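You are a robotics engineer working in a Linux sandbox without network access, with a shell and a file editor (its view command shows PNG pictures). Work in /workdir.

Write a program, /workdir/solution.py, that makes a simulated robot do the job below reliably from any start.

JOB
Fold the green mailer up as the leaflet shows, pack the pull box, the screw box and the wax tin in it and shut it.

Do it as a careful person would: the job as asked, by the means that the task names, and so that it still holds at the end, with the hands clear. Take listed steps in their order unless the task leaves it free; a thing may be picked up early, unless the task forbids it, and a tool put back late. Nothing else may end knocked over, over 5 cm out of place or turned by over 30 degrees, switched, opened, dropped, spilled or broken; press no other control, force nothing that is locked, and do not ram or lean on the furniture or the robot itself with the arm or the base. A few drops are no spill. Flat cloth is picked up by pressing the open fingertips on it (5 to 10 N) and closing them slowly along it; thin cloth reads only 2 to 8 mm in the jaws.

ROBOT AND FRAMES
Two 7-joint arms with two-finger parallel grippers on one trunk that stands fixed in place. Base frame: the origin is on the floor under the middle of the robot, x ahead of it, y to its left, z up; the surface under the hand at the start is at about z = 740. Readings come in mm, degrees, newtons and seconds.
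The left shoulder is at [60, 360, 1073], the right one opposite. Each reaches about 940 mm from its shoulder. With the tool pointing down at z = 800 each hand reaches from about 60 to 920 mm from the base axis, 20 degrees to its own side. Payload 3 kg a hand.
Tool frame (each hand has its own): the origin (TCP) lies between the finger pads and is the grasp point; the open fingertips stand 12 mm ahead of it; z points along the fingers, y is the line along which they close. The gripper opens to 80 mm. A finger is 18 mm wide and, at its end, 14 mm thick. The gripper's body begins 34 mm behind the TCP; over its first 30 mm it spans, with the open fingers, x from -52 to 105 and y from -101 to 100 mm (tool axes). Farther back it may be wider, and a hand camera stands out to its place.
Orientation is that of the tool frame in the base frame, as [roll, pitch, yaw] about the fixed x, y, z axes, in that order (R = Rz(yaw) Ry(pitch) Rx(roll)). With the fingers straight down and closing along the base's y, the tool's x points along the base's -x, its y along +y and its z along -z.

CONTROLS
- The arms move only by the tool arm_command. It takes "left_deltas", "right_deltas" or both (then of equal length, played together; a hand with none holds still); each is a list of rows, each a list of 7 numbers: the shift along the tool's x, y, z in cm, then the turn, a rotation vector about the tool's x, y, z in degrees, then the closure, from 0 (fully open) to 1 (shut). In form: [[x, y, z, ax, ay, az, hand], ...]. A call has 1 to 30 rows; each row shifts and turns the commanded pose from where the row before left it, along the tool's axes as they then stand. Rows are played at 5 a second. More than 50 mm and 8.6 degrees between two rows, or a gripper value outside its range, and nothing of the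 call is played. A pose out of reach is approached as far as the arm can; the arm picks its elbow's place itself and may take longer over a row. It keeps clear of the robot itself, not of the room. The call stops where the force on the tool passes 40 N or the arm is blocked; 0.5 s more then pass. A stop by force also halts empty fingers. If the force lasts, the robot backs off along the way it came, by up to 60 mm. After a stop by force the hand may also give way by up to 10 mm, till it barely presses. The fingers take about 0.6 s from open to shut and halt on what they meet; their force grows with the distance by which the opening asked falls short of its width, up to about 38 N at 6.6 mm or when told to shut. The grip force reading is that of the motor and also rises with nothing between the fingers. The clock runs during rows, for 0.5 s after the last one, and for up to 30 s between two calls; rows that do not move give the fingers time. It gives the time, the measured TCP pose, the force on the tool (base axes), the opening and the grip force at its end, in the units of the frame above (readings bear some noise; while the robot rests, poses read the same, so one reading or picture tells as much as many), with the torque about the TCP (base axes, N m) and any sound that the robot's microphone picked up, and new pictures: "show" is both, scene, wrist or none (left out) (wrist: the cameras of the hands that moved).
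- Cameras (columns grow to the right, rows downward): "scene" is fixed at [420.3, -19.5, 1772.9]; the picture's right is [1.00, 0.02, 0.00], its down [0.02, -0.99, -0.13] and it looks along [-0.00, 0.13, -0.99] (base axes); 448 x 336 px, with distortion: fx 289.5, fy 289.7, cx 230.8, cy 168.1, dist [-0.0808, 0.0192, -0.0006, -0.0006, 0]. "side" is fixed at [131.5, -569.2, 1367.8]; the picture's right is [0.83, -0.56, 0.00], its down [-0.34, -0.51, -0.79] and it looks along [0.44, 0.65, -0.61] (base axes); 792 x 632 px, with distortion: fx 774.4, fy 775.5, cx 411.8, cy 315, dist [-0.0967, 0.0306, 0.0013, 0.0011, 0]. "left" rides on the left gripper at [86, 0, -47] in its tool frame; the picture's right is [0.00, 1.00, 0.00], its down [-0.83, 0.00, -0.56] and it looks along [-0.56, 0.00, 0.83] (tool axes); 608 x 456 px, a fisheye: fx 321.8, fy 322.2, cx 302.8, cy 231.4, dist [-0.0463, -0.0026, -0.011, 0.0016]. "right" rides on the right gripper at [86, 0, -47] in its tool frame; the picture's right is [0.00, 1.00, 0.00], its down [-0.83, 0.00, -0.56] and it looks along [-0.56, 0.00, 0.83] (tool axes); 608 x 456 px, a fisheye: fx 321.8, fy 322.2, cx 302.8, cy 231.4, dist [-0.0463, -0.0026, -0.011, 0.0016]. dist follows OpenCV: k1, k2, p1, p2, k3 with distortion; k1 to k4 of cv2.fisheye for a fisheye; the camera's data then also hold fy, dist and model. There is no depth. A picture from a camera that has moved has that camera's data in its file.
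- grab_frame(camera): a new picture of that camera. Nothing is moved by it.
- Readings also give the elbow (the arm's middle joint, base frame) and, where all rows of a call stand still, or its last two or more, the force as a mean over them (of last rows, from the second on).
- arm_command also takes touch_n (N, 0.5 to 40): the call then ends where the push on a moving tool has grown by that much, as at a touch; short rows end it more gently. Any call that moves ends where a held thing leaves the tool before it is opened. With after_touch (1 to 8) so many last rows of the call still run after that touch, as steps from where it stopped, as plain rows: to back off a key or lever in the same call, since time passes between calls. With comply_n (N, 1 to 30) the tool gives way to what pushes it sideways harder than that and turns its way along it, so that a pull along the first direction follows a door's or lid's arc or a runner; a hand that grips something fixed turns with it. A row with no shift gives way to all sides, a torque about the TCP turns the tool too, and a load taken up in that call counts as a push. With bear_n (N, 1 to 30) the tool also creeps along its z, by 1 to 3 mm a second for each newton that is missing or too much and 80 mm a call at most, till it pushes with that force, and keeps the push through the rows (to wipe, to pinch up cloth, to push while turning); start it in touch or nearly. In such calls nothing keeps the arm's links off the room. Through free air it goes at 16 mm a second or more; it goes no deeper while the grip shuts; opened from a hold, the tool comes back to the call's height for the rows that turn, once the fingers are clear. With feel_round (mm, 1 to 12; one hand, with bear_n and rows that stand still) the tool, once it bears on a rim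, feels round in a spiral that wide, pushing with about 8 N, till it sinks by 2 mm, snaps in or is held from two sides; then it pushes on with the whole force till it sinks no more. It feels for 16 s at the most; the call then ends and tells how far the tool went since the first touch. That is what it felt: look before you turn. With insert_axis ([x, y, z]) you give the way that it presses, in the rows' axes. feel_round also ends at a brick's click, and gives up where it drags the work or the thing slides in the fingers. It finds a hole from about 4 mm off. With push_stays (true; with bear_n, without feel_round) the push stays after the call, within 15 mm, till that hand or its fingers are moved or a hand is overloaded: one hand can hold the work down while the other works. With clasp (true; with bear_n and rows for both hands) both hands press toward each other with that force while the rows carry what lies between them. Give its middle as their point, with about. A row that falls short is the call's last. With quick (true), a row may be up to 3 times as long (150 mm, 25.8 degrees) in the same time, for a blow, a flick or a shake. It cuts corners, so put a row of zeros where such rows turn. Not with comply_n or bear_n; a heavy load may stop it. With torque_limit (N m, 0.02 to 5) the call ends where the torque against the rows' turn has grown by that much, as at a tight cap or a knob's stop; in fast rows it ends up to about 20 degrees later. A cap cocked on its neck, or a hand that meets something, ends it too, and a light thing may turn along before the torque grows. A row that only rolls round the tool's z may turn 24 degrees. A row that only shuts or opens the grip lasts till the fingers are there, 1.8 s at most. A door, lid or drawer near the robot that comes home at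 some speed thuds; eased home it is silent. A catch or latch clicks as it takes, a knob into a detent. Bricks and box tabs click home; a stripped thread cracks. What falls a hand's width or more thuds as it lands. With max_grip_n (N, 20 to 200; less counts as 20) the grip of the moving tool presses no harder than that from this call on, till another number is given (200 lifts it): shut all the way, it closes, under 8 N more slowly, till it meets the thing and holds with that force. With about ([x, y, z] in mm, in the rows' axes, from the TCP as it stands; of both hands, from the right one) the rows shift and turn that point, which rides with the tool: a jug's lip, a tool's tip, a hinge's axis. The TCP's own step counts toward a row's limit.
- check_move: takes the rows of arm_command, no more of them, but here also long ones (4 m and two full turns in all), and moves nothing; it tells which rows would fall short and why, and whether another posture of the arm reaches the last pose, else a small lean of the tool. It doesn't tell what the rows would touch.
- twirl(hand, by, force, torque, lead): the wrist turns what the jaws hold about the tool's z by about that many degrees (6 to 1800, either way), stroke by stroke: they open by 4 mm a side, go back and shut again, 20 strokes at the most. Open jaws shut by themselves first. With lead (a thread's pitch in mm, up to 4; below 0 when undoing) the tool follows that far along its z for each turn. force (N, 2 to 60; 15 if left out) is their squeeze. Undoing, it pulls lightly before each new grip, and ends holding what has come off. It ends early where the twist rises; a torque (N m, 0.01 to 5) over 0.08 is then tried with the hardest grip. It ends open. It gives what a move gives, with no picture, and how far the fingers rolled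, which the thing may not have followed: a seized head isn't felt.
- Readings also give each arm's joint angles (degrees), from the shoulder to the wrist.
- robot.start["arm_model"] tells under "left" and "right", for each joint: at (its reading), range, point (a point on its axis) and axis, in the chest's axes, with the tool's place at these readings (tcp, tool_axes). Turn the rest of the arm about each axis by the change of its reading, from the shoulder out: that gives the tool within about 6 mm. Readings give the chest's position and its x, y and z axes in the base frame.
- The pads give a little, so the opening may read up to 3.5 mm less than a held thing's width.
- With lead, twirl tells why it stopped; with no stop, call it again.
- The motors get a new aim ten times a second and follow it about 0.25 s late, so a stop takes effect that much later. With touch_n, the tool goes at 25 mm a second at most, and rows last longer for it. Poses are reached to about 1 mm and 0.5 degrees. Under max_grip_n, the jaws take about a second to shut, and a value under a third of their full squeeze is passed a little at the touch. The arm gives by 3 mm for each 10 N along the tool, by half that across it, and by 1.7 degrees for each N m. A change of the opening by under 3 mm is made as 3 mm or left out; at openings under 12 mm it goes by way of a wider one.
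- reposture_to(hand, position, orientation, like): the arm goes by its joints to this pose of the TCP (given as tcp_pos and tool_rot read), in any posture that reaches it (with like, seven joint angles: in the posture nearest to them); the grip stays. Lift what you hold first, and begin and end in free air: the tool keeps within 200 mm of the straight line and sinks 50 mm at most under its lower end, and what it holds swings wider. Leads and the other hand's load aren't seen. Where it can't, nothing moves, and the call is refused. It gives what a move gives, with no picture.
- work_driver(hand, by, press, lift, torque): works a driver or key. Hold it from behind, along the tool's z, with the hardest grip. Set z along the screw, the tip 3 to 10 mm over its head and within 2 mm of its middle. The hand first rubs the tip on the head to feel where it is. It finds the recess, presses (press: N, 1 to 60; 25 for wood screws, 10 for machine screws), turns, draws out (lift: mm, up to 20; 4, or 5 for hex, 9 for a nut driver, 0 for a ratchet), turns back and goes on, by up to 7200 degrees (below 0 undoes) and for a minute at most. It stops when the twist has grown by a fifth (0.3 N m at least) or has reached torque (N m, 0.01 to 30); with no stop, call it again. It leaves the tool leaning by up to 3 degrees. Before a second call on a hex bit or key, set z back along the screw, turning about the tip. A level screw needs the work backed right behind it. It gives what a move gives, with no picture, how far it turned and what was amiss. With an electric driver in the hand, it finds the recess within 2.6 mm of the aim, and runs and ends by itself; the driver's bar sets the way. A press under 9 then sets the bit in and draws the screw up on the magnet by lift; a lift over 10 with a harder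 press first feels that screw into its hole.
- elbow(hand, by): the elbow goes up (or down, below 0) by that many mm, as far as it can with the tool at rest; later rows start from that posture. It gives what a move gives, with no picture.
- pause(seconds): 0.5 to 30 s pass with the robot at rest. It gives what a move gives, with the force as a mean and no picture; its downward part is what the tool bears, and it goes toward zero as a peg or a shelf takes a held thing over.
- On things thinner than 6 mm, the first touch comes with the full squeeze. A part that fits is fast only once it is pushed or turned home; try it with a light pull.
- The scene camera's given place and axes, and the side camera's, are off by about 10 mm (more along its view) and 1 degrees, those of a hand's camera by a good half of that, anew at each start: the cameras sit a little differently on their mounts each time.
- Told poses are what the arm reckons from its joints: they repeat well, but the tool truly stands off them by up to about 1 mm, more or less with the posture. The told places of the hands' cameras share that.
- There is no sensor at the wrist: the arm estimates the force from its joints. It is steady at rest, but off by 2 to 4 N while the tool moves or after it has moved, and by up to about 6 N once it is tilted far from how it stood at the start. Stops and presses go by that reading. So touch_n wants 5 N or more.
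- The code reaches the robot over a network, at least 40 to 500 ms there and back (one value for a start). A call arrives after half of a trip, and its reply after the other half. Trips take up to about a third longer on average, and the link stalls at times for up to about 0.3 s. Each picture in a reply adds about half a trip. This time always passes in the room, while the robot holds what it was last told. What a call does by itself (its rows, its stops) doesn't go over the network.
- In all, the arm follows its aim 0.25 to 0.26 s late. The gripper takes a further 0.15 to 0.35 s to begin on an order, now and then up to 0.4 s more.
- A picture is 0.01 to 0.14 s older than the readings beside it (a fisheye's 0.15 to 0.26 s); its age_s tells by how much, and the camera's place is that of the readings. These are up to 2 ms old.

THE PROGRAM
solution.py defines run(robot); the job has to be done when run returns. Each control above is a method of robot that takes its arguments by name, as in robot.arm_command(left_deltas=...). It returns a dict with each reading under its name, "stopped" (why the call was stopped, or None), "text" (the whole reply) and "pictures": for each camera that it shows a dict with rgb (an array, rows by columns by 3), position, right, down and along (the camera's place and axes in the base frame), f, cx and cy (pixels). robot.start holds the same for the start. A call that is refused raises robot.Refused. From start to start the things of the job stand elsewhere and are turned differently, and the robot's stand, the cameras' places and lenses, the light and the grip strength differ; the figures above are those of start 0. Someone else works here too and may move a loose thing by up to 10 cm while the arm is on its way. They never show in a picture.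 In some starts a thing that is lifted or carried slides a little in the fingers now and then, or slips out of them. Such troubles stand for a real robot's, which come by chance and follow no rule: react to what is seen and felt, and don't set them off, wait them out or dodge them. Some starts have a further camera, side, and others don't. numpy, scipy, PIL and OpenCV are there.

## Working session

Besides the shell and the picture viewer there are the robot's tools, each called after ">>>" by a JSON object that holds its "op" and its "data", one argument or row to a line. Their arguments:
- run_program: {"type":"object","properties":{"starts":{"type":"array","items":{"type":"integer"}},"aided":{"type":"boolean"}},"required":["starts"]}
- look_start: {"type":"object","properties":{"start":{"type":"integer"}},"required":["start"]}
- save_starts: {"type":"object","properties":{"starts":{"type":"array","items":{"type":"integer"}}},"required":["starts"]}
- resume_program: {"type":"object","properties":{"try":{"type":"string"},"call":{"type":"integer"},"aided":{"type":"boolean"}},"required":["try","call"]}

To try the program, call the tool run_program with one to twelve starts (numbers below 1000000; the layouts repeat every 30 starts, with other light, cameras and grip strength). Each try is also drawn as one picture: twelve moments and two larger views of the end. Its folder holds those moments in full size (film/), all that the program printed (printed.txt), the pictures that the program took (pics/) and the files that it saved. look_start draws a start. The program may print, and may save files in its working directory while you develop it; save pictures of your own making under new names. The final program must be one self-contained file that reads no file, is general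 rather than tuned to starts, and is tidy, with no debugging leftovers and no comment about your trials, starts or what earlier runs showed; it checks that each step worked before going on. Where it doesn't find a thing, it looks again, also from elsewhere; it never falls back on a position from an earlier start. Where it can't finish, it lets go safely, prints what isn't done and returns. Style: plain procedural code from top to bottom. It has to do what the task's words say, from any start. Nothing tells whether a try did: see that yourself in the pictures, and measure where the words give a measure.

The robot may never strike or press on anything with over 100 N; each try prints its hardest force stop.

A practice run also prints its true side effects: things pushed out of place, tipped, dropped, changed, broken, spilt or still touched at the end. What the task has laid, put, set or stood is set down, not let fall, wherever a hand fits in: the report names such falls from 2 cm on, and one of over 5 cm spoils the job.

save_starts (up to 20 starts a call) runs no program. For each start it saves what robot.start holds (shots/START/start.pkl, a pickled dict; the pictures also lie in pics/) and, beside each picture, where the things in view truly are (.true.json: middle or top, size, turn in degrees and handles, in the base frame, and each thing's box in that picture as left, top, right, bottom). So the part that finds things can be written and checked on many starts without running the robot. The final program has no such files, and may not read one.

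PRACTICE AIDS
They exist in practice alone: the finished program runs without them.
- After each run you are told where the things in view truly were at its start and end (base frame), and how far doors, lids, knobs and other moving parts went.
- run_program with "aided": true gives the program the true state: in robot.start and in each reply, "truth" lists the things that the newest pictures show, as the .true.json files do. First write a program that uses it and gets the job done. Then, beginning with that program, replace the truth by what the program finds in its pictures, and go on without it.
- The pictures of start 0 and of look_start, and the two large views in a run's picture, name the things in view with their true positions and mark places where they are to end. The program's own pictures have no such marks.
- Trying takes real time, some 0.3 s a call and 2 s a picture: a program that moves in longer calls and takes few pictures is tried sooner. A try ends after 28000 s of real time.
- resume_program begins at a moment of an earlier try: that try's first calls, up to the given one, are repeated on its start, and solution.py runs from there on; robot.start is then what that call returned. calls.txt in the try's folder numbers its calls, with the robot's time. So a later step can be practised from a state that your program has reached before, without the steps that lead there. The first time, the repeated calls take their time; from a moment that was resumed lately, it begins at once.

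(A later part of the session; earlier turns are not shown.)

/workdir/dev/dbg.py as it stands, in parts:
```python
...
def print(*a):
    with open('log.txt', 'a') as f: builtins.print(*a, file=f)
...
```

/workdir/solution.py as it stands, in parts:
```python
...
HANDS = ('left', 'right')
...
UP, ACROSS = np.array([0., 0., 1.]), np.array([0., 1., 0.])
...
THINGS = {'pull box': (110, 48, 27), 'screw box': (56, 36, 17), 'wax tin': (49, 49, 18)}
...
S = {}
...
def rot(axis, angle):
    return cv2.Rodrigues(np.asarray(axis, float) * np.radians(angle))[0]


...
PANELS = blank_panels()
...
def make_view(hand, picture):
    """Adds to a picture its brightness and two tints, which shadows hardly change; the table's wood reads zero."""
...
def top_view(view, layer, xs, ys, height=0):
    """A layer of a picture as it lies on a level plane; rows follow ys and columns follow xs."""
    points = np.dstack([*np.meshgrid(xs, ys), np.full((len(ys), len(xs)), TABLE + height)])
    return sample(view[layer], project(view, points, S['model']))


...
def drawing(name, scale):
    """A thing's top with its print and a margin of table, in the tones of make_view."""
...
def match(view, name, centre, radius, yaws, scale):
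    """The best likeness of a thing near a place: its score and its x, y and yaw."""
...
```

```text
truly, at the end (base frame, mm): green mailer middle [399.0, -65.0, 797.0], turned -103.0 degrees; pull box middle [442.0, 440.0, 753.0], turned 180.0 degrees; green mailer inside top [401.0, -65.0, 794.0], turned -103.0 degrees; screw box middle [440.0, -441.0, 748.0], turned -90.0 degrees; wax tin middle [599.0, -441.0, 749.0], turned -58.0 degrees; green mailer right front ear middle [381.0, -178.0, 876.0], turned to 0.0 degrees (shut 90.0, open 0.0); green mailer right inner wall middle [358.0, -248.0, 798.0], turned to -0.0 degrees (shut 90.0, open 0.0); green mailer right wall top middle [365.0, -217.0, 798.0], turned to 0.0 degrees (shut 90.0, open 0.0); green mailer front wall middle [407.0, -67.0, 877.0], turned to 43.1 degrees (shut 90.0, open 0.0); green mailer right outer wall middle [372.0, -185.0, 798.0], turned to 0.4 degrees (shut 90.0, open 0.0); green mailer left front ear middle [432.0, 46.0, 877.0], turned to -0.5 degrees (shut 90.0, open 0.0); green mailer left inner wall middle [441.0, 119.0, 797.0], turned to -0.0 degrees (shut 90.0, open 0.0); green mailer right lid wing middle [496.0, -193.0, 742.0], turned to 0.2 degrees (shut 90.0, open 0.0); green mailer left wall top middle [433.0, 87.0, 797.0], turned to -0.0 degrees (shut 90.0, open 0.0); green mailer right back ear middle [409.0, -185.0, 742.0], turned to 0.1 degrees (shut 90.0, open 0.0); green mailer left outer wall middle [426.0, 55.0, 797.0], turned to 0.1 degrees (shut 90.0, open 0.0)
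truly, parts that move: green mailer left back ear turns from 90 (shut) to 0 (open) degrees: 0 at the start, -0.1 to 0.1 on the way, 0.1 at the end; green mailer left wall top turns from 90 (shut) to 0 (open) degrees: 0 at the start, 0 to 0 on the way, -0 at the end; green mailer left inner wall turns from 90 (shut) to 0 (open) degrees: 0 at the start, 0 to 0 on the way, -0 at the end; green mailer left outer wall turns from 90 (shut) to 0 (open) degrees: -0 at the start, -0.8 to 2.4 on the way, 0.1 at the end; green mailer left lid wing turns from 90 (shut) to 0 (open) degrees: 0 at the start, 0 to 0.3 on the way, 0 at the end; green mailer left front ear turns from 90 (shut) to 0 (open) degrees: -0 at the start, -0.5 to -0 on the way, -0.5 at the end; green mailer back wall turns from 90 (shut) to 0 (open) degrees: -0 at the start, -0 to 138.2 on the way, 81.6 at the end; green mailer lid turns from 90 (shut) to 0 (open) degrees: -0 at the start, -0 to 8.7 on the way, 0.2 at the end
Could not clear the space round it: stopped in row 5 (right hand): the force on the tool changed by as much as was asked; the commanded pose now lies on the row's line, as far along as the tool got
Could not raise the back wall: out of reach
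The right hand could not back out: out of reach
The right hand could not leave: out of reach
Could not raise the back wall: the mailer does not look as it should
Could not raise the back wall: the mailer does not look as it should
Not done: raise the back wall, raise the front wall, fold the left side, fold the right side, fold the right wing, fold the left wing, fold the flap, pack the pull box, slide it to the back, pack the screw box, pack the wax tin, shut the lid

start 48: the program ran to its end; ended at 1168 s after 559 calls; force stops 0; side effects: none; picture: runs/065_start48/film.png
truly, at the start (base frame, mm): green mailer middle [487.0, -60.0, 741.0], turned -120.0 degrees; pull box middle [536.0, 219.0, 753.0], turned 54.0 degrees; green mailer inside top [490.0, -62.0, 743.0], turned -120.0 degrees; screw box middle [462.0, -362.0, 748.0], turned -108.0 degrees; wax tin middle [537.0, -336.0, 749.0], turned -61.0 degrees; green mailer right inner wall middle [393.0, -222.0, 741.0], turned to 0.0 degrees (shut 90.0, open 0.0); green mailer right back ear middle [503.0, -201.0, 741.0], turned to 0.0 degrees (shut 90.0, open 0.0); green mailer right wall top middle [409.0, -194.0, 741.0], turned to 0.0 degrees (shut 90.0, open 0.0); green mailer right outer wall middle [425.0, -166.0, 741.0], turned to -0.0 degrees (shut 90.0, open 0.0); green mailer right lid wing middle [583.0, -235.0, 741.0], turned to 0.0 degrees (shut 90.0, open 0.0); green mailer left front ear middle [471.0, 82.0, 741.0], turned to -0.0 degrees (shut 90.0, open 0.0); green mailer right front ear middle [356.0, -116.0, 741.0], turned to -0.0 degrees (shut 90.0, open 0.0); green mailer left outer wall middle [549.0, 47.0, 741.0], turned to -0.0 degrees (shut 90.0,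 open 0.0); green mailer left wall top middle [565.0, 75.0, 741.0], turned to 0.0 degrees (shut 90.0, open 0.0); green mailer back wall middle [561.0, -103.0, 741.0], turned to -0.0 degrees (shut 90.0, open 0.0); green mailer left inner wall middle [581.0, 103.0, 741.0], turned to 0.0 degrees (shut 90.0, open 0.0)
truly, at the end (base frame, mm): green mailer middle [455.0, 3.0, 741.0], turned -91.0 degrees; pull box middle [486.0, 2.0, 756.0], turned -91.0 degrees; green mailer inside top [459.0, 3.0, 743.0], turned -91.0 degrees; screw box middle [435.0, -158.0, 748.0], turned -92.0 degrees; wax tin middle [541.0, -440.0, 749.0], turned -61.0 degrees; green mailer left lid wing middle [551.0, 84.0, 848.0], turned to 87.1 degrees (shut 90.0, open 0.0); green mailer right lid wing middle [547.0, -82.0, 848.0], turned to 88.6 degrees (shut 90.0, open 0.0); green mailer left wall top middle [457.0, 93.0, 800.0], turned to 91.5 degrees (shut 90.0, open 0.0); green mailer right wall top middle [453.0, -87.0, 800.0], turned to 91.3 degrees (shut 90.0, open 0.0); green mailer left outer wall middle [457.0, 96.0, 771.0], turned to 89.5 degrees (shut 90.0, open 0.0); green mailer left back ear middle [489.0, 92.0, 770.0], turned to 89.5 degrees (shut 90.0, open 0.0); green mailer left inner wall middle [457.0, 89.0, 771.0], turned to 87.9 degrees (shut 90.0, open 0.0); green mailer right back ear middle [485.0, -88.0, 770.0], turned to 89.5 degrees (shut 90.0, open 0.0); green mailer right outer wall middle [453.0, -91.0, 771.0], turned to 89.5 degrees (shut 90.0, open 0.0); green mailer left front ear middle [425.0, 94.0, 770.0], turned to 89.5 degrees (shut 90.0, open 0.0); green mailer right inner wall middle [453.0, -83.0, 771.0], turned to 88.0 degrees (shut 90.0, open 0.0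)
truly, parts that move: green mailer right inner wall turns from 90 (shut) to 0 (open) degrees: 0 at the start, -0.1 to 109.2 on the way, 88 at the end; green mailer right back ear turns from 90 (shut) to 0 (open) degrees: 0 at the start, -0.3 to 147.5 on the way, 89.5 at the end; green mailer right wall top turns from 90 (shut) to 0 (open) degrees: 0 at the start, -0.2 to 98.1 on the way, 91.3 at the end; green mailer right outer wall turns from 90 (shut) to 0 (open) degrees: -0 at the start, -2.3 to 90.4 on the way, 89.5 at the end; green mailer right lid wing turns from 90 (shut) to 0 (open) degrees: 0 at the start, 0 to 148.6 on the way, 88.6 at the end; green mailer left front ear turns from 90 (shut) to 0 (open) degrees: -0 at the start, -43.8 to 144.7 on the way, 89.5 at the end; green mailer right front ear turns from 90 (shut) to 0 (open) degrees: -0 at the start, -43.8 to 144.2 on the way, 89.5 at the end; green mailer left outer wall turns from 90 (shut) to 0 (open) degrees: -0 at the start, -0 to 90.5 on the way, 89.5 at the end
Could not pack the screw box: stopped in row 17 (right hand): the held thing left the tool; the commanded pose is now the measured one
Could not pack the screw box: stopped in row 6 (right hand): the force on the tool changed by as much as was asked; the commanded pose now lies on the row's line, as far along as the tool got
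Could not pack the screw box: stopped in row 6 (right hand): the force on the tool changed by as much as was asked; the commanded pose now lies on the row's line, as far along as the tool got
Could not pack the screw box: stopped in row 6 (right hand): the force on the tool changed by as much as was asked; the commanded pose now lies on the row's line, as far along as the tool got
Could not pack the screw box: stopped in row 6 (right hand): the force on the tool changed by as much as was asked; the commanded pose now lies on the row's line, as far along as the tool got
Could not pack the screw box: stopped in row 6 (right hand): the force on the tool changed by as much as was asked; the commanded pose now lies on the row's line, as far along as the tool got
Could not pack the screw box: stopped in row 6 (right hand): the force on the tool changed by as much as was asked; the commanded pose now lies on the row's line, as far along as the tool got
Could not pack the screw box: stopped in row 6 (right hand): the force on the tool changed by as much as was asked; the commanded pose now lies on the row's line, as far along as the tool got
Not done: pack the screw box, pack the wax tin, shut the lid

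start 50: the program ran to its end; ended at 1083 s after 482 calls; force stops 0; side effects: none; picture: runs/065_start50/film.png
truly, at the start (base frame, mm): green mailer middle [454.0, 64.0, 741.0], turned -88.0 degrees; pull box middle [593.0, 388.0, 753.0], turned -99.0 degrees; green mailer inside top [458.0, 64.0, 743.0], turned -88.0 degrees; screw box middle [516.0, -310.0, 748.0], turned -80.0 degrees; wax tin middle [627.0, -297.0, 749.0], turned -83.0 degrees; green mailer right inner wall middle [461.0, -124.0, 741.0], turned to 0.0 degrees (shut 90.0, open 0.0); green mailer left lid wing middle [621.0, 174.0, 741.0], turned to 0.0 degrees (shut 90.0, open 0.0); green mailer left back ear middle [534.0, 182.0, 741.0], turned to 0.0 degrees (shut 90.0, open 0.0); green mailer right wall top middle [460.0, -92.0, 741.0], turned to 0.0 degrees (shut 90.0, open 0.0); green mailer left wall top middle [448.0, 220.0, 741.0], turned to 0.0 degrees (shut 90.0, open 0.0); green mailer left inner wall middle [447.0, 252.0, 741.0], turned to 0.0 degrees (shut 90.0, open 0.0); green mailer right outer wall middle [459.0, -59.0, 741.0], turned to -0.0 degrees (shut 90.0, open 0.0); green mailer left outer wall middle [450.0, 187.0, 741.0], turned to -0.0 degrees (shut 90.0, open 0.0); green mailer right back ear middle [543.0, -48.0, 741.0], turned to 0.0 degrees (shut 90.0, open 0.0); green mailer lid middle [625.0, 70.0, 741.0], turned to -0.0 degrees (shut 90.0, open 0.0); green mailer back wall middle [540.0, 67.0, 741.0], turned to -0.0 degrees (shut 90.0, open 0.0)
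truly, at the end (base frame, mm): green mailer middle [448.0, -2.0, 741.0], turned -90.0 degrees; pull box middle [478.0, -2.0, 756.0], turned 90.0 degrees; green mailer inside top [452.0, -1.0, 743.0], turned -90.0 degrees; screw box middle [436.0, 26.0, 751.0], turned -90.0 degrees; wax tin middle [428.0, -34.0, 752.0], turned -113.0 degrees; green mailer right wall top middle [448.0, -92.0, 800.0], turned to 94.0 degrees (shut 90.0, open 0.0); green mailer left wall top middle [447.0, 89.0, 800.0], turned to 90.6 degrees (shut 90.0, open 0.0); green mailer right outer wall middle [448.0, -95.0, 771.0], turned to 89.6 degrees (shut 90.0, open 0.0); green mailer left outer wall middle [447.0, 92.0, 771.0], turned to 89.5 degrees (shut 90.0, open 0.0); green mailer right lid wing middle [449.0, -84.0, 776.0], turned to 89.0 degrees (shut 90.0, open 0.0); green mailer right inner wall middle [448.0, -88.0, 771.0], turned to 85.3 degrees (shut 90.0, open 0.0); green mailer right front ear middle [416.0, -92.0, 770.0], turned to 89.5 degrees (shut 90.0, open 0.0); green mailer right back ear middle [479.0, -91.0, 769.0], turned to 89.5 degrees (shut 90.0, open 0.0); green mailer left lid wing middle [448.0, 81.0, 777.0], turned to 89.0 degrees (shut 90.0, open 0.0); green mailer left inner wall middle [447.0, 85.0, 771.0], turned to 88.7 degrees (shut 90.0, open 0.0); green mailer left back ear middle [478.0, 89.0, 769.0], turned to 89.5 degrees (shut 90.0, open 0.0)
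truly, parts that move: green mailer right inner wall turns from 90 (shut) to 0 (open) degrees: 0 at the start, -1 to 98.4 on the way, 85.3 at the end; green mailer left lid wing turns from 90 (shut) to 0 (open) degrees: 0 at the start, 0 to 147.1 on the way, 89 at the end; green mailer left back ear turns from 90 (shut) to 0 (open) degrees: 0 at the start, 0 to 134.7 on the way, 89.5 at the end; green mailer right wall top turns from 90 (shut) to 0 (open) degrees: 0 at the start, -1 to 98.1 on the way, 94 at the end; green mailer left wall top turns from 90 (shut) to 0 (open) degrees: 0 at the start, 0 to 98.1 on the way, 90.6 at the end; green mailer left inner wall turns from 90 (shut) to 0 (open) degrees: 0 at the start, -0.1 to 100.6 on the way, 88.7 at the end; green mailer right outer wall turns from 90 (shut) to 0 (open) degrees: -0 at the start, -1.9 to 90.4 on the way, 89.6 at the end; green mailer left outer wall turns from 90 (shut) to 0 (open) degrees: -0 at the start, -0 to 90.5 on the way, 89.5 at the end
The mailer is folded, packed and shut.

start 54: the program ran to its end; ended at 1090 s after 481 calls; force stops 0; side effects: none; picture: runs/065_start54/film.png
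truly, at the start (base frame, mm): green mailer middle [440.0, 9.0, 741.0], turned -126.0 degrees; pull box middle [587.0, 313.0, 753.0], turned 147.0 degrees; green mailer inside top [444.0, 7.0, 743.0], turned -126.0 degrees; screw box middle [487.0, -327.0, 748.0], turned -101.0 degrees; wax tin middle [628.0, -272.0, 749.0], turned -83.0 degrees; green mailer left wall top middle [531.0, 136.0, 741.0], turned to 0.0 degrees (shut 90.0, open 0.0); green mailer left outer wall middle [512.0, 109.0, 741.0], turned to -0.0 degrees (shut 90.0, open 0.0); green mailer left inner wall middle [550.0, 162.0, 741.0], turned to 0.0 degrees (shut 90.0, open 0.0); green mailer left front ear middle [438.0, 152.0, 741.0], turned to -0.0 degrees (shut 90.0, open 0.0); green mailer left back ear middle [576.0, 54.0, 741.0], turned to 0.0 degrees (shut 90.0, open 0.0); green mailer front wall middle [371.0, 59.0, 741.0], turned to 0.0 degrees (shut 90.0, open 0.0); green mailer right lid wing middle [519.0, -175.0, 741.0], turned to 0.0 degrees (shut 90.0, open 0.0); green mailer back wall middle [510.0, -41.0, 741.0], turned to -0.0 degrees (shut 90.0, open 0.0); green mailer left lid wing middle [640.0, -6.0, 741.0], turned to 0.0 degrees (shut 90.0, open 0.0); green mailer tuck flap middle [645.0, -137.0, 741.0], turned to -0.0 degrees (shut 90.0, open 0.0); green mailer right back ear middle [442.0, -133.0, 741.0], turned to 0.0 degrees (shut 90.0, open 0.0)
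truly, at the end (base frame, mm): green mailer middle [449.0, 0.0, 741.0], turned -89.0 degrees; pull box middle [479.0, 0.0, 756.0], turned 91.0 degrees; green mailer inside top [453.0, 0.0, 743.0], turned -89.0 degrees; screw box middle [436.0, 26.0, 751.0], turned -89.0 degrees; wax tin middle [429.0, -32.0, 752.0], turned -113.0 degrees; green mailer right wall top middle [451.0, -91.0, 800.0], turned to 92.7 degrees (shut 90.0, open 0.0); green mailer left wall top middle [447.0, 90.0, 801.0], turned to 90.3 degrees (shut 90.0, open 0.0); green mailer right outer wall middle [451.0, -94.0, 771.0], turned to 89.5 degrees (shut 90.0, open 0.0); green mailer left outer wall middle [447.0, 93.0, 771.0], turned to 89.5 degrees (shut 90.0, open 0.0); green mailer right lid wing middle [451.0, -83.0, 776.0], turned to 89.0 degrees (shut 90.0, open 0.0); green mailer right front ear middle [419.0, -91.0, 770.0], turned to 89.5 degrees (shut 90.0, open 0.0); green mailer right inner wall middle [450.0, -87.0, 771.0], turned to 86.6 degrees (shut 90.0, open 0.0); green mailer left lid wing middle [448.0, 82.0, 777.0], turned to 89.0 degrees (shut 90.0, open 0.0); green mailer left back ear middle [478.0, 90.0, 769.0], turned to 89.5 degrees (shut 90.0, open 0.0); green mailer left inner wall middle [447.0, 86.0, 771.0], turned to 89.0 degrees (shut 90.0, open 0.0); green mailer right back ear middle [482.0, -90.0, 769.0], turned to 89.5 degrees (shut 90.0, open 0.0)
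truly, parts that move: green mailer left wall top turns from 90 (shut) to 0 (open) degrees: 0 at the start, 0 to 98.1 on the way, 90.3 at the end; green mailer left outer wall turns from 90 (shut) to 0 (open) degrees: -0 at the start, -0 to 90.5 on the way, 89.5 at the end; green mailer left inner wall turns from 90 (shut) to 0 (open) degrees: 0 at the start, 0 to 108.4 on the way, 89 at the end; green mailer left front ear turns from 90 (shut) to 0 (open) degrees: -0 at the start, -44.6 to 143.7 on the way, 89.5 at the end; green mailer left back ear turns from 90 (shut) to 0 (open) degrees: 0 at the start, 0 to 136.4 on the way, 89.5 at the end; green mailer front wall turns from 90 (shut) to 0 (open) degrees: 0 at the start, -7.3 to 150.8 on the way, 89.3 at the end; green mailer right lid wing turns from 90 (shut) to 0 (open) degrees: 0 at the start, 0 to 147.1 on the way, 89 at the end; green mailer back wall turns from 90 (shut) to 0 (open) degrees: -0 at the start, -0 to 137.8 on the way, 91.1 at the end
The mailer is folded, packed and shut.

start 57: the program ran to its end; ended at 1212 s after 481 calls; force stops 0; side effects: none; picture: runs/065_start57/film.png
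truly, at the start (base frame, mm): green mailer middle [489.0, 20.0, 741.0], turned -83.0 degrees; pull box middle [583.0, 362.0, 753.0], turned 29.0 degrees; green mailer inside top [493.0, 21.0, 743.0], turned -83.0 degrees; screw box middle [514.0, -280.0, 748.0], turned -102.0 degrees; wax tin middle [613.0, -270.0, 749.0], turned -86.0 degrees; green mailer left inner wall middle [467.0, 207.0, 741.0], turned to 0.0 degrees (shut 90.0, open 0.0); green mailer left wall top middle [470.0, 175.0, 741.0], turned to 0.0 degrees (shut 90.0, open 0.0); green mailer left outer wall middle [474.0, 142.0, 741.0], turned to -0.0 degrees (shut 90.0, open 0.0); green mailer left back ear middle [559.0, 144.0, 741.0], turned to 0.0 degrees (shut 90.0, open 0.0); green mailer left front ear middle [391.0, 124.0, 741.0], turned to -0.0 degrees (shut 90.0, open 0.0); green mailer right inner wall middle [511.0, -167.0, 741.0], turned to 0.0 degrees (shut 90.0, open 0.0); green mailer right wall top middle [507.0, -135.0, 741.0], turned to 0.0 degrees (shut 90.0, open 0.0); green mailer left lid wing middle [647.0, 143.0, 741.0], turned to 0.0 degrees (shut 90.0, open 0.0); green mailer right outer wall middle [503.0, -102.0, 741.0], turned to -0.0 degrees (shut 90.0, open 0.0); green mailer back wall middle [574.0, 30.0, 741.0], turned to -0.0 degrees (shut 90.0, open 0.0); green mailer front wall middle [404.0, 10.0, 741.0], turned to 0.0 degrees (shut 90.0, open 0.0)
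truly, at the end (base frame, mm): green mailer middle [449.0, -1.0, 741.0], turned -89.0 degrees; pull box middle [479.0, -1.0, 756.0], turned -89.0 degrees; green mailer inside top [453.0, -1.0, 743.0], turned -89.0 degrees; screw box middle [436.0, 26.0, 751.0], turned -90.0 degrees; wax tin middle [428.0, -33.0, 752.0], turned -116.0 degrees; green mailer right wall top middle [450.0, -91.0, 800.0], turned to 93.0 degrees (shut 90.0, open 0.0); green mailer left wall top middle [448.0, 89.0, 800.0], turned to 90.8 degrees (shut 90.0, open 0.0); green mailer right outer wall middle [450.0, -95.0, 771.0], turned to 89.5 degrees (shut 90.0, open 0.0); green mailer left outer wall middle [448.0, 92.0, 771.0], turned to 89.5 degrees (shut 90.0, open 0.0); green mailer right lid wing middle [450.0, -83.0, 776.0], turned to 89.0 degrees (shut 90.0, open 0.0); green mailer right inner wall middle [449.0, -87.0, 771.0], turned to 86.3 degrees (shut 90.0, open 0.0); green mailer right front ear middle [418.0, -92.0, 770.0], turned to 89.5 degrees (shut 90.0, open 0.0); green mailer right back ear middle [481.0, -91.0, 769.0], turned to 89.5 degrees (shut 90.0, open 0.0); green mailer left lid wing middle [448.0, 81.0, 777.0], turned to 89.2 degrees (shut 90.0, open 0.0); green mailer left inner wall middle [448.0, 85.0, 771.0], turned to 88.5 degrees (shut 90.0, open 0.0); green mailer left back ear middle [479.0, 89.0, 769.0], turned to 89.5 degrees (shut 90.0, open 0.0)
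truly, parts that move: green mailer left inner wall turns from 90 (shut) to 0 (open) degrees: 0 at the start, -0.9 to 103.3 on the way, 88.5 at the end; green mailer left wall top turns from 90 (shut) to 0 (open) degrees: 0 at the start, -0.9 to 98.7 on the way, 90.8 at the end; green mailer left outer wall turns from 90 (shut) to 0 (open) degrees: -0 at the start, -0 to 90.4 on the way, 89.5 at the end; green mailer left back ear turns from 90 (shut) to 0 (open) degrees: 0 at the start, 0 to 135.6 on the way, 89.5 at the end; green mailer left front ear turns from 90 (shut) to 0 (open) degrees: -0 at the start, -43.1 to 148.6 on the way, 89.5 at the end; green mailer right inner wall turns from 90 (shut) to 0 (open) degrees: 0 at the start, -0.6 to 109.2 on the way, 86.3 at the end; green mailer right wall top turns from 90 (shut) to 0 (open) degrees: 0 at the start, -0.5 to 99.2 on the way, 93 at the end; green mailer left lid wing turns from 90 (shut) to 0 (open) degrees: 0 at the start, 0 to 149.5 on the way, 89.2 at the end
The mailer is folded, packed and shut.

start 59: the program ran to its end; ended at 1340 s after 617 calls; force stops 0; side effects: none; picture: runs/065_start59/film.png
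truly, at the start (base frame, mm): green mailer middle [427.0, -127.0, 741.0], turned -77.0 degrees; pull box middle [527.0, 225.0, 753.0], turned 112.0 degrees; green mailer inside top [431.0, -126.0, 743.0], turned -77.0 degrees; screw box middle [464.0, -397.0, 748.0], turned -86.0 degrees; wax tin middle [531.0, -396.0, 749.0], turned -80.0 degrees; green mailer left back ear middle [485.0, 4.0, 741.0], turned to 0.0 degrees (shut 90.0, open 0.0); green mailer right inner wall middle [468.0, -311.0, 741.0], turned to 0.0 degrees (shut 90.0, open 0.0); green mailer left wall top middle [393.0, 25.0, 741.0], turned to 0.0 degrees (shut 90.0, open 0.0); green mailer left inner wall middle [386.0, 57.0, 741.0], turned to 0.0 degrees (shut 90.0, open 0.0); green mailer left lid wing middle [572.0, 11.0, 741.0], turned to 0.0 degrees (shut 90.0, open 0.0); green mailer left outer wall middle [400.0, -7.0, 741.0], turned to -0.0 degrees (shut 90.0, open 0.0); green mailer right wall top middle [461.0, -279.0, 741.0], turned to 0.0 degrees (shut 90.0, open 0.0); green mailer right outer wall middle [454.0, -247.0, 741.0], turned to -0.0 degrees (shut 90.0, open 0.0); green mailer right front ear middle [369.0, -257.0, 741.0], turned to -0.0 degrees (shut 90.0, open 0.0); green mailer back wall middle [511.0, -108.0, 741.0], turned to -0.0 degrees (shut 90.0, open 0.0); green mailer lid middle [593.0, -90.0, 741.0], turned to -0.0 degrees (shut 90.0, open 0.0)
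truly, at the end (base frame, mm): green mailer middle [455.0, 1.0, 741.0], turned -90.0 degrees; pull box middle [486.0, 1.0, 756.0], turned 90.0 degrees; green mailer inside top [459.0, 1.0, 743.0], turned -90.0 degrees; screw box middle [442.0, 29.0, 751.0], turned -90.0 degrees; wax tin middle [432.0, -130.0, 749.0], turned -117.0 degrees; green mailer left lid wing middle [550.0, 83.0, 847.0], turned to 89.1 degrees (shut 90.0, open 0.0); green mailer right lid wing middle [550.0, -82.0, 847.0], turned to 88.1 degrees (shut 90.0, open 0.0); green mailer left wall top middle [455.0, 91.0, 800.0], turned to 91.9 degrees (shut 90.0, open 0.0); green mailer right wall top middle [455.0, -89.0, 800.0], turned to 92.2 degrees (shut 90.0, open 0.0); green mailer left outer wall middle [455.0, 95.0, 771.0], turned to 89.5 degrees (shut 90.0, open 0.0); green mailer left back ear middle [487.0, 91.0, 770.0], turned to 89.5 degrees (shut 90.0, open 0.0); green mailer right outer wall middle [455.0, -92.0, 771.0], turned to 89.5 degrees (shut 90.0, open 0.0); green mailer right back ear middle [487.0, -89.0, 770.0], turned to 89.5 degrees (shut 90.0, open 0.0); green mailer left inner wall middle [455.0, 87.0, 771.0], turned to 87.4 degrees (shut 90.0, open 0.0); green mailer right inner wall middle [455.0, -85.0, 771.0], turned to 87.1 degrees (shut 90.0, open 0.0); green mailer left front ear middle [424.0, 91.0, 770.0], turned to 89.5 degrees (shut 90.0, open 0.0)
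truly, parts that move: green mailer left back ear turns from 90 (shut) to 0 (open) degrees: 0 at the start, 0 to 135.9 on the way, 89.5 at the end; green mailer right inner wall turns from 90 (shut) to 0 (open) degrees: 0 at the start, -1.1 to 102.3 on the way, 87.1 at the end; green mailer left wall top turns from 90 (shut) to 0 (open) degrees: 0 at the start, 0 to 98 on the way, 91.9 at the end; green mailer left inner wall turns from 90 (shut) to 0 (open) degrees: 0 at the start, 0 to 109.1 on the way, 87.4 at the end; green mailer left lid wing turns from 90 (shut) to 0 (open) degrees: 0 at the start, 0 to 149.2 on the way, 89.1 at the end; green mailer left outer wall turns from 90 (shut) to 0 (open) degrees: -0 at the start, -0 to 90.5 on the way, 89.5 at the end; green mailer right wall top turns from 90 (shut) to 0 (open) degrees: 0 at the start, -1.1 to 98 on the way, 92.2 at the end; green mailer right outer wall turns from 90 (shut) to 0 (open) degrees: -0 at the start, -1.9 to 90.4 on the way, 89.5 at the end
Could not clear the space round it: stopped in row 4 (right hand): the held thing left the tool; the commanded pose is now the measured one
Could not pack the wax tin: stopped in row 18 (right hand): the held thing left the tool; the commanded pose is now the measured one
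Could not pack the wax tin: stopped in row 6 (right hand): the force on the tool changed by as much as was asked; the commanded pose now lies on the row's line, as far along as the tool got
Could not pack the wax tin: stopped in row 6 (right hand): the force on the tool changed by as much as was asked; the commanded pose now lies on the row's line, as far along as the tool got
Could not pack the wax tin: stopped in row 6 (right hand): the force on the tool changed by as much as was asked; the commanded pose now lies on the row's line, as far along as the tool got
Could not pack the wax tin: stopped in row 6 (right hand): the force on the tool changed by as much as was asked; the commanded pose now lies on the row's line, as far along as the tool got
Could not pack the wax tin: stopped in row 6 (right hand): the force on the tool changed by as much as was asked; the commanded pose now lies on the row's line, as far along as the tool got
Could not pack the wax tin: stopped in row 6 (right hand): the force on the tool changed by as much as was asked; the commanded pose now lies on the row's line, as far along as the tool got
Could not pack the wax tin: stopped in row 6 (right hand): the force on the tool changed by as much as was asked; the commanded pose now lies on the row's line, as far along as the tool got
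Not done: pack the wax tin, shut the lid

start 31: the program ran to its end; ended at 1242 s after 480 calls; force stops 0; side effects: none; picture: runs/065_start31/film.png
truly, at the start (base frame, mm): green mailer middle [431.0, 91.0, 741.0], turned -60.0 degrees; pull box middle [583.0, 342.0, 753.0], turned 145.0 degrees; green mailer inside top [435.0, 93.0, 743.0], turned -60.0 degrees; screw box middle [496.0, -276.0, 748.0], turned -105.0 degrees; wax tin middle [602.0, -302.0, 749.0], turned -73.0 degrees; green mailer lid middle [579.0, 175.0, 741.0], turned to -0.0 degrees (shut 90.0, open 0.0); green mailer left lid wing middle [529.0, 266.0, 741.0], turned to 0.0 degrees (shut 90.0, open 0.0); green mailer back wall middle [506.0, 134.0, 741.0], turned to -0.0 degrees (shut 90.0, open 0.0); green mailer tuck flap middle [649.0, 216.0, 741.0], turned to -0.0 degrees (shut 90.0, open 0.0); green mailer left back ear middle [448.0, 232.0, 741.0], turned to 0.0 degrees (shut 90.0, open 0.0); green mailer right lid wing middle [632.0, 86.0, 741.0], turned to 0.0 degrees (shut 90.0, open 0.0); green mailer right back ear middle [562.0, 33.0, 741.0], turned to 0.0 degrees (shut 90.0, open 0.0); green mailer left outer wall middle [370.0, 197.0, 741.0], turned to -0.0 degrees (shut 90.0, open 0.0); green mailer left wall top middle [354.0, 226.0, 741.0], turned to 0.0 degrees (shut 90.0, open 0.0); green mailer left inner wall middle [338.0, 254.0, 741.0], turned to 0.0 degrees (shut 90.0, open 0.0); green mailer right inner wall middle [525.0, -73.0, 741.0], turned to 0.0 degrees (shut 90.0, open 0.0)
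truly, at the end (base frame, mm): green mailer middle [449.0, -2.0, 741.0], turned -90.0 degrees; pull box middle [479.0, -2.0, 756.0], turned 90.0 degrees; green mailer inside top [453.0, -2.0, 743.0], turned -90.0 degrees; screw box middle [437.0, 26.0, 751.0], turned -90.0 degrees; wax tin middle [430.0, -32.0, 752.0], turned -102.0 degrees; green mailer right wall top middle [450.0, -92.0, 800.0], turned to 92.9 degrees (shut 90.0, open 0.0); green mailer left wall top middle [448.0, 88.0, 800.0], turned to 92.2 degrees (shut 90.0, open 0.0); green mailer right outer wall middle [450.0, -95.0, 771.0], turned to 89.5 degrees (shut 90.0, open 0.0); green mailer left outer wall middle [448.0, 92.0, 771.0], turned to 89.5 degrees (shut 90.0, open 0.0); green mailer right lid wing middle [450.0, -84.0, 776.0], turned to 89.0 degrees (shut 90.0, open 0.0); green mailer right inner wall middle [450.0, -88.0, 771.0], turned to 86.4 degrees (shut 90.0, open 0.0); green mailer right front ear middle [418.0, -92.0, 770.0], turned to 89.5 degrees (shut 90.0, open 0.0); green mailer right back ear middle [481.0, -92.0, 769.0], turned to 89.5 degrees (shut 90.0, open 0.0); green mailer left lid wing middle [449.0, 81.0, 777.0], turned to 89.0 degrees (shut 90.0, open 0.0); green mailer left inner wall middle [448.0, 85.0, 771.0], turned to 87.1 degrees (shut 90.0, open 0.0); green mailer left back ear middle [479.0, 89.0, 769.0], turned to 89.5 degrees (shut 90.0, open 0.0)
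truly, parts that move: green mailer lid turns from 90 (shut) to 0 (open) degrees: -0 at the start, -108.4 to 91.5 on the way, 91.5 at the end; green mailer left lid wing turns from 90 (shut) to 0 (open) degrees: 0 at the start, 0 to 148.6 on the way, 89 at the end; green mailer back wall turns from 90 (shut) to 0 (open) degrees: -0 at the start, -0 to 137.6 on the way, 90.9 at the end; green mailer tuck flap turns from 90 (shut) to 0 (open) degrees: -0 at the start, -0.1 to 109.2 on the way, 88.1 at the end; green mailer left back ear turns from 90 (shut) to 0 (open) degrees: 0 at the start, 0 to 136.2 on the way, 89.5 at the end; green mailer right lid wing turns from 90 (shut) to 0 (open) degrees: 0 at the start, 0 to 148.3 on the way, 89 at the end; green mailer right back ear turns from 90 (shut) to 0 (open) degrees: 0 at the start, -0.5 to 147 on the way, 89.5 at the end; green mailer left outer wall turns from 90 (shut) to 0 (open) degrees: -0 at the start, -0.1 to 90.5 on the way, 89.5 at the end
The mailer is folded, packed and shut.
```

```bash
cd /workdir; ls runs/065_start46 runs/065_start46/pics | head -60; ls runs/065_start46/pics | wc -l; sed -n 1,5p runs/065_start46/calls.txt | cut -c1-250; tail -30 runs/065_start47/calls.txt | cut -c1-200
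```

```text
runs/065_start46:
calls.txt
film
film.png
pics
printed.txt
solution.py

runs/065_start46/pics:
000_left.json
000_left.png
000_right.json
000_right.png
000_scene.json
000_scene.png
000_side.json
000_side.png
007_left.json
007_left.png
008_right.json
008_right.png
013_left.json
013_left.png
014_right.json
014_right.png
020_left.json
020_left.png
025_left.json
025_left.png
033_right.json
033_right.png
038_right.json
038_right.png
047_right.json
047_right.png
060_right.json
060_right.png
068_right.json
068_right.png
081_right.json
081_right.png
088_left.json
088_left.png
098_left.json
098_left.png
099_right.json
099_right.png
1003_left.json
1003_left.png
1004_right.json
1004_right.png
1011_left.json
1011_left.png
104_left.json
104_left.png
105_right.json
105_right.png
112_left.json
112_left.png
119_left.json
504
1 0.9 s arm_command
2 2.6 s arm_command
3 5.5 s reposture_to
4 8.5 s reposture_to
5 9.8 s pause
208 389.2 s reposture_to
209 390.3 s pause
210 390.4 s grab_frame
211 390.5 s grab_frame
212 393.0 s reposture_to
213 394.5 s reposture_to
214 395.6 s pause
215 395.6 s grab_frame
216 395.8 s grab_frame
217 398.3 s pause
218 399.9 s arm_command
219 401.5 s arm_command
220 402.8 s reposture_to
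221 404.1 s reposture_to
222 405.2 s pause
223 405.2 s grab_frame
224 405.4 s grab_frame
225 407.6 s reposture_to
226 408.9 s reposture_to
227 410.0 s pause
228 410.0 s grab_frame
229 410.2 s grab_frame
230 413.3 s reposture_to
231 415.5 s reposture_to
232 416.6 s pause
233 416.6 s grab_frame
234 416.8 s grab_frame
235 419.2 s pause
236 421.6 s arm_command
237 423.9 s arm_command
```

View /workdir/runs/065_start46/pics/088_left.png

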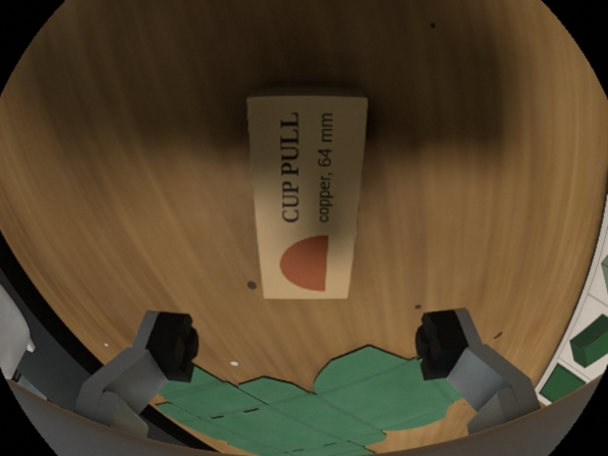

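View /workdir/runs/065_start47/film.png

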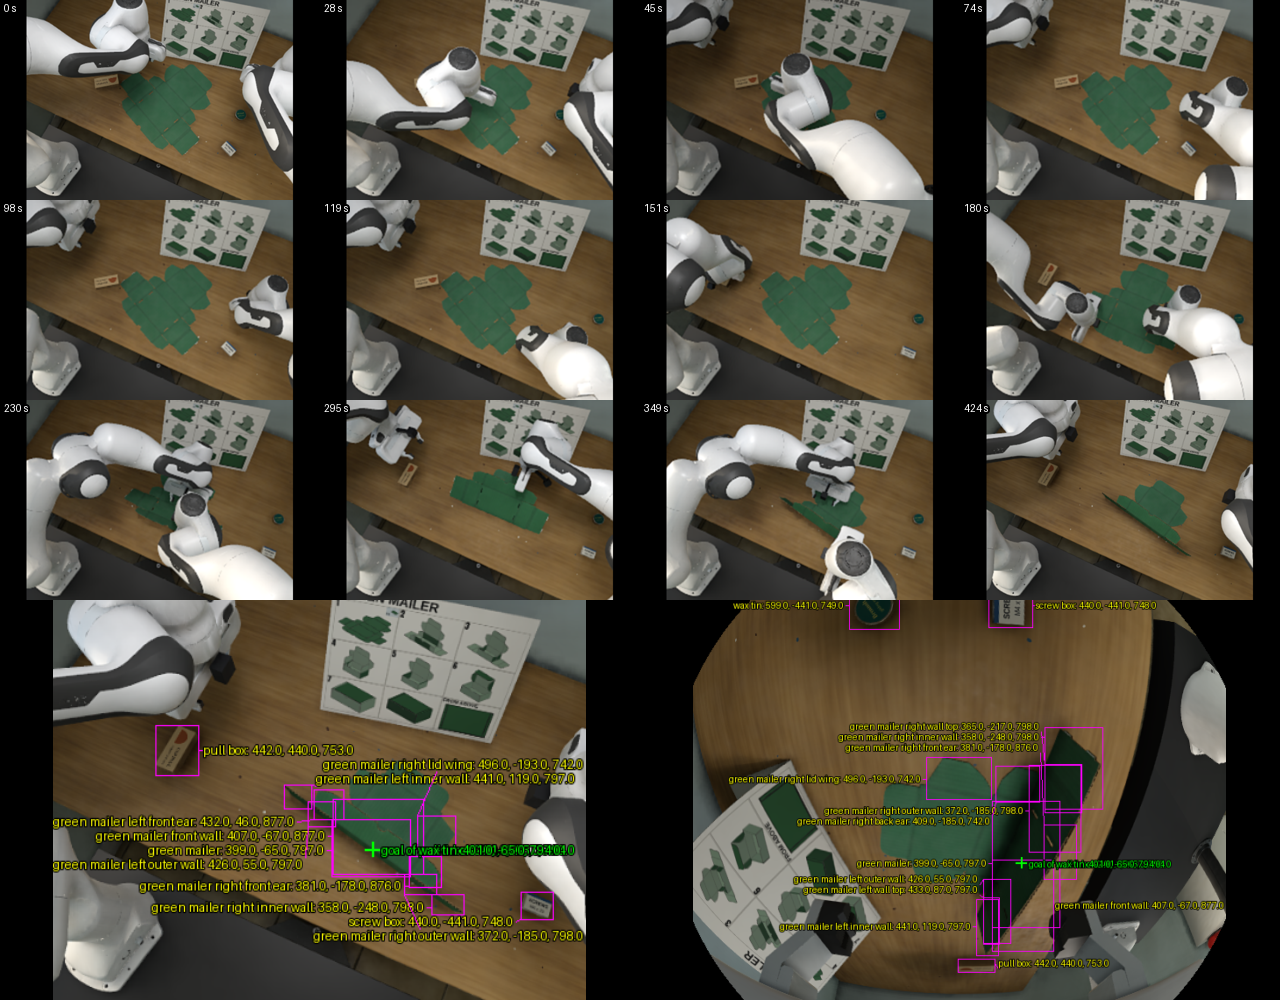

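```bash
cd /workdir; ls dev; cat > dev/vp.py <<'E'
"""load a saved run picture as a view"""
import json, numpy as np, cv2
def load(path):
    j=json.load(open(path+'.json')); j['rgb']=cv2.cvtColor(cv2.imread(path+'.png'),cv2.COLOR_BGR2RGB)
    return j
E
cat runs/065_start46/pics/088_left.json; sed -n 150,200p runs/065_start47/calls.txt | cut -c1-100 | tr '\n' ';'
```

```text
a.py
b.py
c.py
cam.py
crop.py
dbg.py
dry.py
ed.py
f.py
g.py
geo.py
h.py
i.py
lg.sh
lib.py
lib0.py
m.py
m2.py
m3.py
m4.py
mock.py
sum.sh
x1.py
x2.py
x3.py
xx.sh
{"position": [522.0, 467.8, 887.9], "right": [0.9665, -0.2569, 0.0001], "down": [-0.2125, -0.7992, 0.5622], "along": [-0.1443, -0.5434, -0.8269], "f": 321.8, "cx": 302.8, "cy": 231.4, "fy": 322.2, "dist": [-0.0463, -0.0026, -0.011, 0.0016], "model": "fisheye", "age_s": 0.181}150 270.1 s arm_command;151 271.1 s arm_command;152 272.1 s arm_command;153 272.9 s arm_command;154 273.7 s arm_command;155 274.5 s arm_command;156 295.0 s pause;157 299.1 s arm_command;158 300.1 s arm_command;159 302.9 s arm_command;160 303.9 s arm_command;161 308.0 s arm_command;162 310.5 s arm_command;163 313.5 s arm_command;164 314.9 s arm_command;165 316.4 s pause;166 318.4 s arm_command;167 320.0 s arm_command;168 321.1 s arm_command;169 321.9 s arm_command;170 323.1 s arm_command;171 323.9 s arm_command;172 324.7 s arm_command;173 329.3 s reposture_to;174 330.3 s arm_command;175 333.8 s reposture_to;176 335.0 s arm_command;177 336.1 s pause;178 336.1 s grab_frame;179 336.3 s grab_frame;180 339.5 s reposture_to;181 341.1 s reposture_to;182 342.4 s arm_command;183 345.0 s arm_command;184 349.0 s arm_command;185 350.6 s arm_command;186 357.2 s arm_command;187 359.1 s arm_command;188 359.9 s arm_command;189 361.3 s arm_command;190 363.3 s arm_command;191 365.9 s arm_command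;192 367.5 s pause;193 368.2 s arm_command;194 369.8 s arm_command;195 371.0 s arm_command;196 372.6 s arm_command;197 373.4 s arm_command;198 374.6 s arm_command;199 375.8 s arm_command;200 377.9 s arm_command;
```

```bash
cd /workdir; cat > /tmp/t1.py <<'E'
import sys; sys.path[:0]=['dev','.']
from vp import load
import numpy as np, cv2
exec(open('solution.py').read())
S['model']=dict.fromkeys(['x','y','yaw',*PANELS,*((h,k) for h in HANDS for k in range(6))],0.)
v=make_view('left',load('runs/065_start46/pics/088_left'))
_,r=match(v,'pull box',(499,385),130,range(0,360,12),2); print(_,r)
print(match(v,'pull box',r,6,r[2]+np.arange(-9,9.1,1),1))
st=np.arange(-90,91)
im=top_view(v,'tone',499+st,385-st,27)
t=drawing('pull box',1)
def show(a): return np.hstack([np.clip(a[...,k]*100+128,0,255) for k in range(3)]).astype(np.uint8)
out=np.zeros((181+70,543),np.uint8); out[:181]=show(im); s=show(t); out[185:185+s.shape[0],:s.shape[1]]=s
cv2.imwrite('view/a.png',cv2.resize(out,None,fx=2,fy=2))
E
python /tmp/t1.py
```

```text
0.3763352 [489.98086632 256.56458733 336.        ]
(np.float32(0.37612802), array([486.98086632, 251.36843491, 330.        ]))
```

View /workdir/view/a.png

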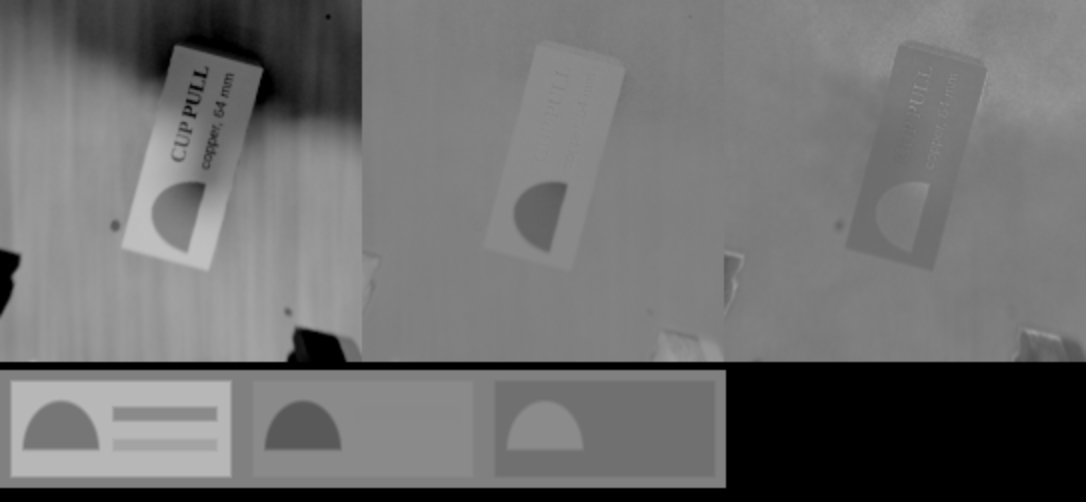

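```bash
cd /workdir; ls runs/*/v*.pkl | wc -l; ls -d runs/* | awk -F'[/_]' '{print $2}' | uniq -c | tail -22 | tr '\n' ';'; nproc; free -g | head -2; cat dev/m4.py | head -60; df -h /workdir | tail -1
```

```text
1706
      2 044;      1 045;      1 046;      1 047;      1 048;      1 049;      1 050;      1 051;      1 052;      1 053;      1 054;      1 055;      1 056;      1 057;      1 058;      4 059;      6 060;      6 061;      8 062;      1 063;      6 064;     12 065;2
               total        used        free      shared  buff/cache   available
Mem:               3           0           3           0           0           3
import sys,pickle,glob,numpy as np,cv2,re
from multiprocessing import Pool
cv2.setNumThreads(1)
src=''.join(open(f).read() for f in sorted(glob.glob('src/*.py'))); exec(src)
if len(sys.argv)>1: exec(open(sys.argv[1]).read())
def job(a):
    r,i,name,close=a
    S.update(pickle.load(open(f'{r}/state_0.pkl','rb')))
    v=pickle.load(open(f'{r}/v{i:03d}.pkl','rb')); view=make_view(v['hand'],v['pic'])
    t=v['truth'].get(name); out=[]
    for nm in THINGS:
        if close and nm==name:
            _,rough=match(view,nm,t['centre'],130,range(0,360,12),2)
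        elif close: _,rough=match(view,nm,t['centre'],130,range(0,360,12),2)
        else: _,rough=match(view,nm,(560,0.6*view['position'][1]),330,range(0,360,12),3)
        if rough is None: continue
        sc,pl=match(view,nm,rough,6,rough[2]+np.arange(-9,9.1,1),1)
        tt=v['truth'].get(nm); err=np.linalg.norm(pl[:2]-tt['centre'][:2]) if tt and pl is not None else 999
        out.append((nm,close and nm==name,round(float(sc),2),round(float(err),1),r[5:],i))
    return out
jobs=[]
for r in sorted(glob.glob('runs/059*')+glob.glob('runs/06*')):
    if not glob.glob(r+'/state_0.pkl'): continue
    jobs+=[(r,i,None,False) for i in range(4)]
    L=[m for m in re.findall(r'spot v(\d+) (\w+ \w+) [^\n]*?\[([\d.]+)\] \|',open(r+'/log.txt').read())]
    jobs+=[(r,int(i),n,True) for i,n,_ in L[:12]]
res=sum(Pool().map(job,jobs),[])
for nm in THINGS:
    R=[x for x in res if x[0]==nm]
    print(nm,'close true',sorted((x[2],x[3],x[4],x[5]) for x in R if x[1])[:5],'err max',max(x[3] for x in R if x[1]),'mean',np.mean([x[3] for x in R if x[1] and x[3]<8]).round(2))
    print('  far true',sorted(x[2] for x in R if not x[1] and x[3]<8)[:14])
    print('  false',sorted(((x[2],x[3],x[4],x[5]) for x in R if x[3]>=8),reverse=True)[:5])
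/dev/vda        252G  4.4G   77G   6% /
```

```bash
cd /workdir; cat > /tmp/var1.py <<'E'
import os
SIG=float(os.environ.get('SIG',8)); WB=float(os.environ.get('WB',0.7))
def even_out(tone, scale):
    tone=tone.copy()
    tone[..., 0] = WB * (tone[..., 0] - cv2.GaussianBlur(tone[..., 0], (0, 0), SIG / scale, borderType=cv2.BORDER_REPLICATE))
    return tone
def match(view, name, centre, radius, yaws, scale):
    template = even_out(drawing(name, scale), scale)
    energy = ((template - template.mean((0, 1))) ** 2).sum()
    half = int((radius + THINGS[name][0] * 0.6 + 8) / scale)
    steps = scale * np.arange(-half, half + 1)
    image = even_out(top_view(view, 'tone', centre[0] + steps, centre[1] - steps, THINGS[name][2]), scale)
    best = 0, None
    for yaw in yaws:
        turned = cv2.warpAffine(image, cv2.getRotationMatrix2D((half, half), -float(yaw), 1), image.shape[:2])
        contrast = cv2.matchTemplate(turned, template, cv2.TM_CCOEFF) / energy
        score = cv2.matchTemplate(turned, template, cv2.TM_CCOEFF_NORMED) * np.clip(contrast / 0.6, 0, 1)
        along, across = np.meshgrid(*(scale * (np.arange(n) - (n - 1) / 2) for n in score.shape[::-1]))
        peak = np.unravel_index(np.argmax(score * (np.hypot(along, across) <= radius)), score.shape)
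        if score[peak] > best[0]:
            place = np.add(centre[:2], rot(UP, yaw)[:2, :2] @ [along[peak], -across[peak]])
            best = score[peak], np.array([*place, yaw])
    return best
E
cat > /tmp/t2.py <<'E'
import sys; sys.path[:0]=['dev','.']
from vp import load
exec(open('solution.py').read()); exec(open('/tmp/var1.py').read())
S['model']=dict.fromkeys(['x','y','yaw',*PANELS,*((h,k) for h in HANDS for k in range(6))],0.)
v=make_view('left',load('runs/065_start46/pics/088_left'))
for SIG,WB in [(4,.7),(8,.7),(8,.5),(12,.5),(8,.3),(8,0)]:
    _,r=match(v,'pull box',(499,385),130,range(0,360,12),2)
    print(SIG,WB,_,match(v,'pull box',r,6,r[2]+np.arange(-9,9.1,1),1))
E
python /tmp/t2.py; time python dev/m4.py; SIG=8 WB=0.5 python dev/m4.py /tmp/var1.py
```

```text
4 0.7 0.6330955 (np.float32(0.6906053), array([505.21348164, 397.64655929,  75.        ]))
8 0.7 0.64880264 (np.float32(0.7066104), array([504.9546626 , 396.68063346,  75.        ]))
8 0.5 0.6829247 (np.float32(0.72675866), array([504.9546626 , 396.68063346,  75.        ]))
12 0.5 0.67906725 (np.float32(0.72432023), array([504.9546626 , 396.68063346,  75.        ]))
8 0.3 0.7224474 (np.float32(0.75621593), array([505.20911174, 397.62966214,  76.        ]))
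8 0 0.7571011 (np.float32(0.78676844), array([504.23066734, 397.83764235,  77.        ]))
pull box close true [(0.05, 103.5, '062_start25', 21), (0.39, 47.0, '059_start22', 37), (0.53, 0.1, '059_start1', 35), (0.53, 0.1, '059_start7', 44), (0.58, 1.0, '064_start25', 43)] err max 103.5 mean 0.99
  far true [0.54, 0.59, 0.71, 0.71, 0.71, 0.74, 0.74, 0.75, 0.75, 0.75, 0.75, 0.79, 0.8, 0.82]
  false [(0.43, 240.5, '064_start5', 2), (0.43, 240.4, '061_start5', 2), (0.43, 240.1, '062_start5', 2), (0.43, 238.0, '064_start14', 2), (0.43, 237.5, '061_start14', 2)]
screw box close true [(0.58, 1.1, '059_start22', 41), (0.62, 1.1, '059_start1', 43), (0.79, 0.9, '060_start15', 10), (0.79, 1.4, '061_start15', 10), (0.8, 0.9, '059_start15', 10)] err max 3.2 mean 1.17
  far true [0.52, 0.62, 0.68, 0.71, 0.71, 0.71, 0.75, 0.75, 0.75, 0.75, 0.75, 0.75, 0.76, 0.76]
  false [(0.63, 10.1, '061_start14', 10), (0.54, 10.1, '061_start14', 9), (0.45, 16.7, '062_start21', 2), (0.35, 468.3, '060_start26', 3), (0.35, 467.2, '061_start26', 3)]
wax tin close true [(0.88, 0.0, '060_start15', 8), (0.88, 1.0, '059_start7', 9), (0.88, 1.4, '061_start15', 8), (0.89, 0.0, '059_start15', 8), (0.9, 1.0, '059_start7', 8)] err max 2.0 mean 0.92
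  far true [0.3, 0.4, 0.41, 0.47, 0.47, 0.56, 0.67, 0.73, 0.75, 0.78, 0.78, 0.81, 0.81, 0.82]
  false [(0.64, 8.0, '059_start7', 2), (0.48, 548.7, '064_start13', 12), (0.36, 370.1, '062_start9', 10), (0.34, 477.6, '062_start23', 2), (0.33, 319.8, '062_start5', 10)]
Still running in the background as job /tmp/bash_jobs.1000/555d40e8f9de (pid 8789).
real	5m1.548s
user	9m44.778s
sys	0m3.415s
```

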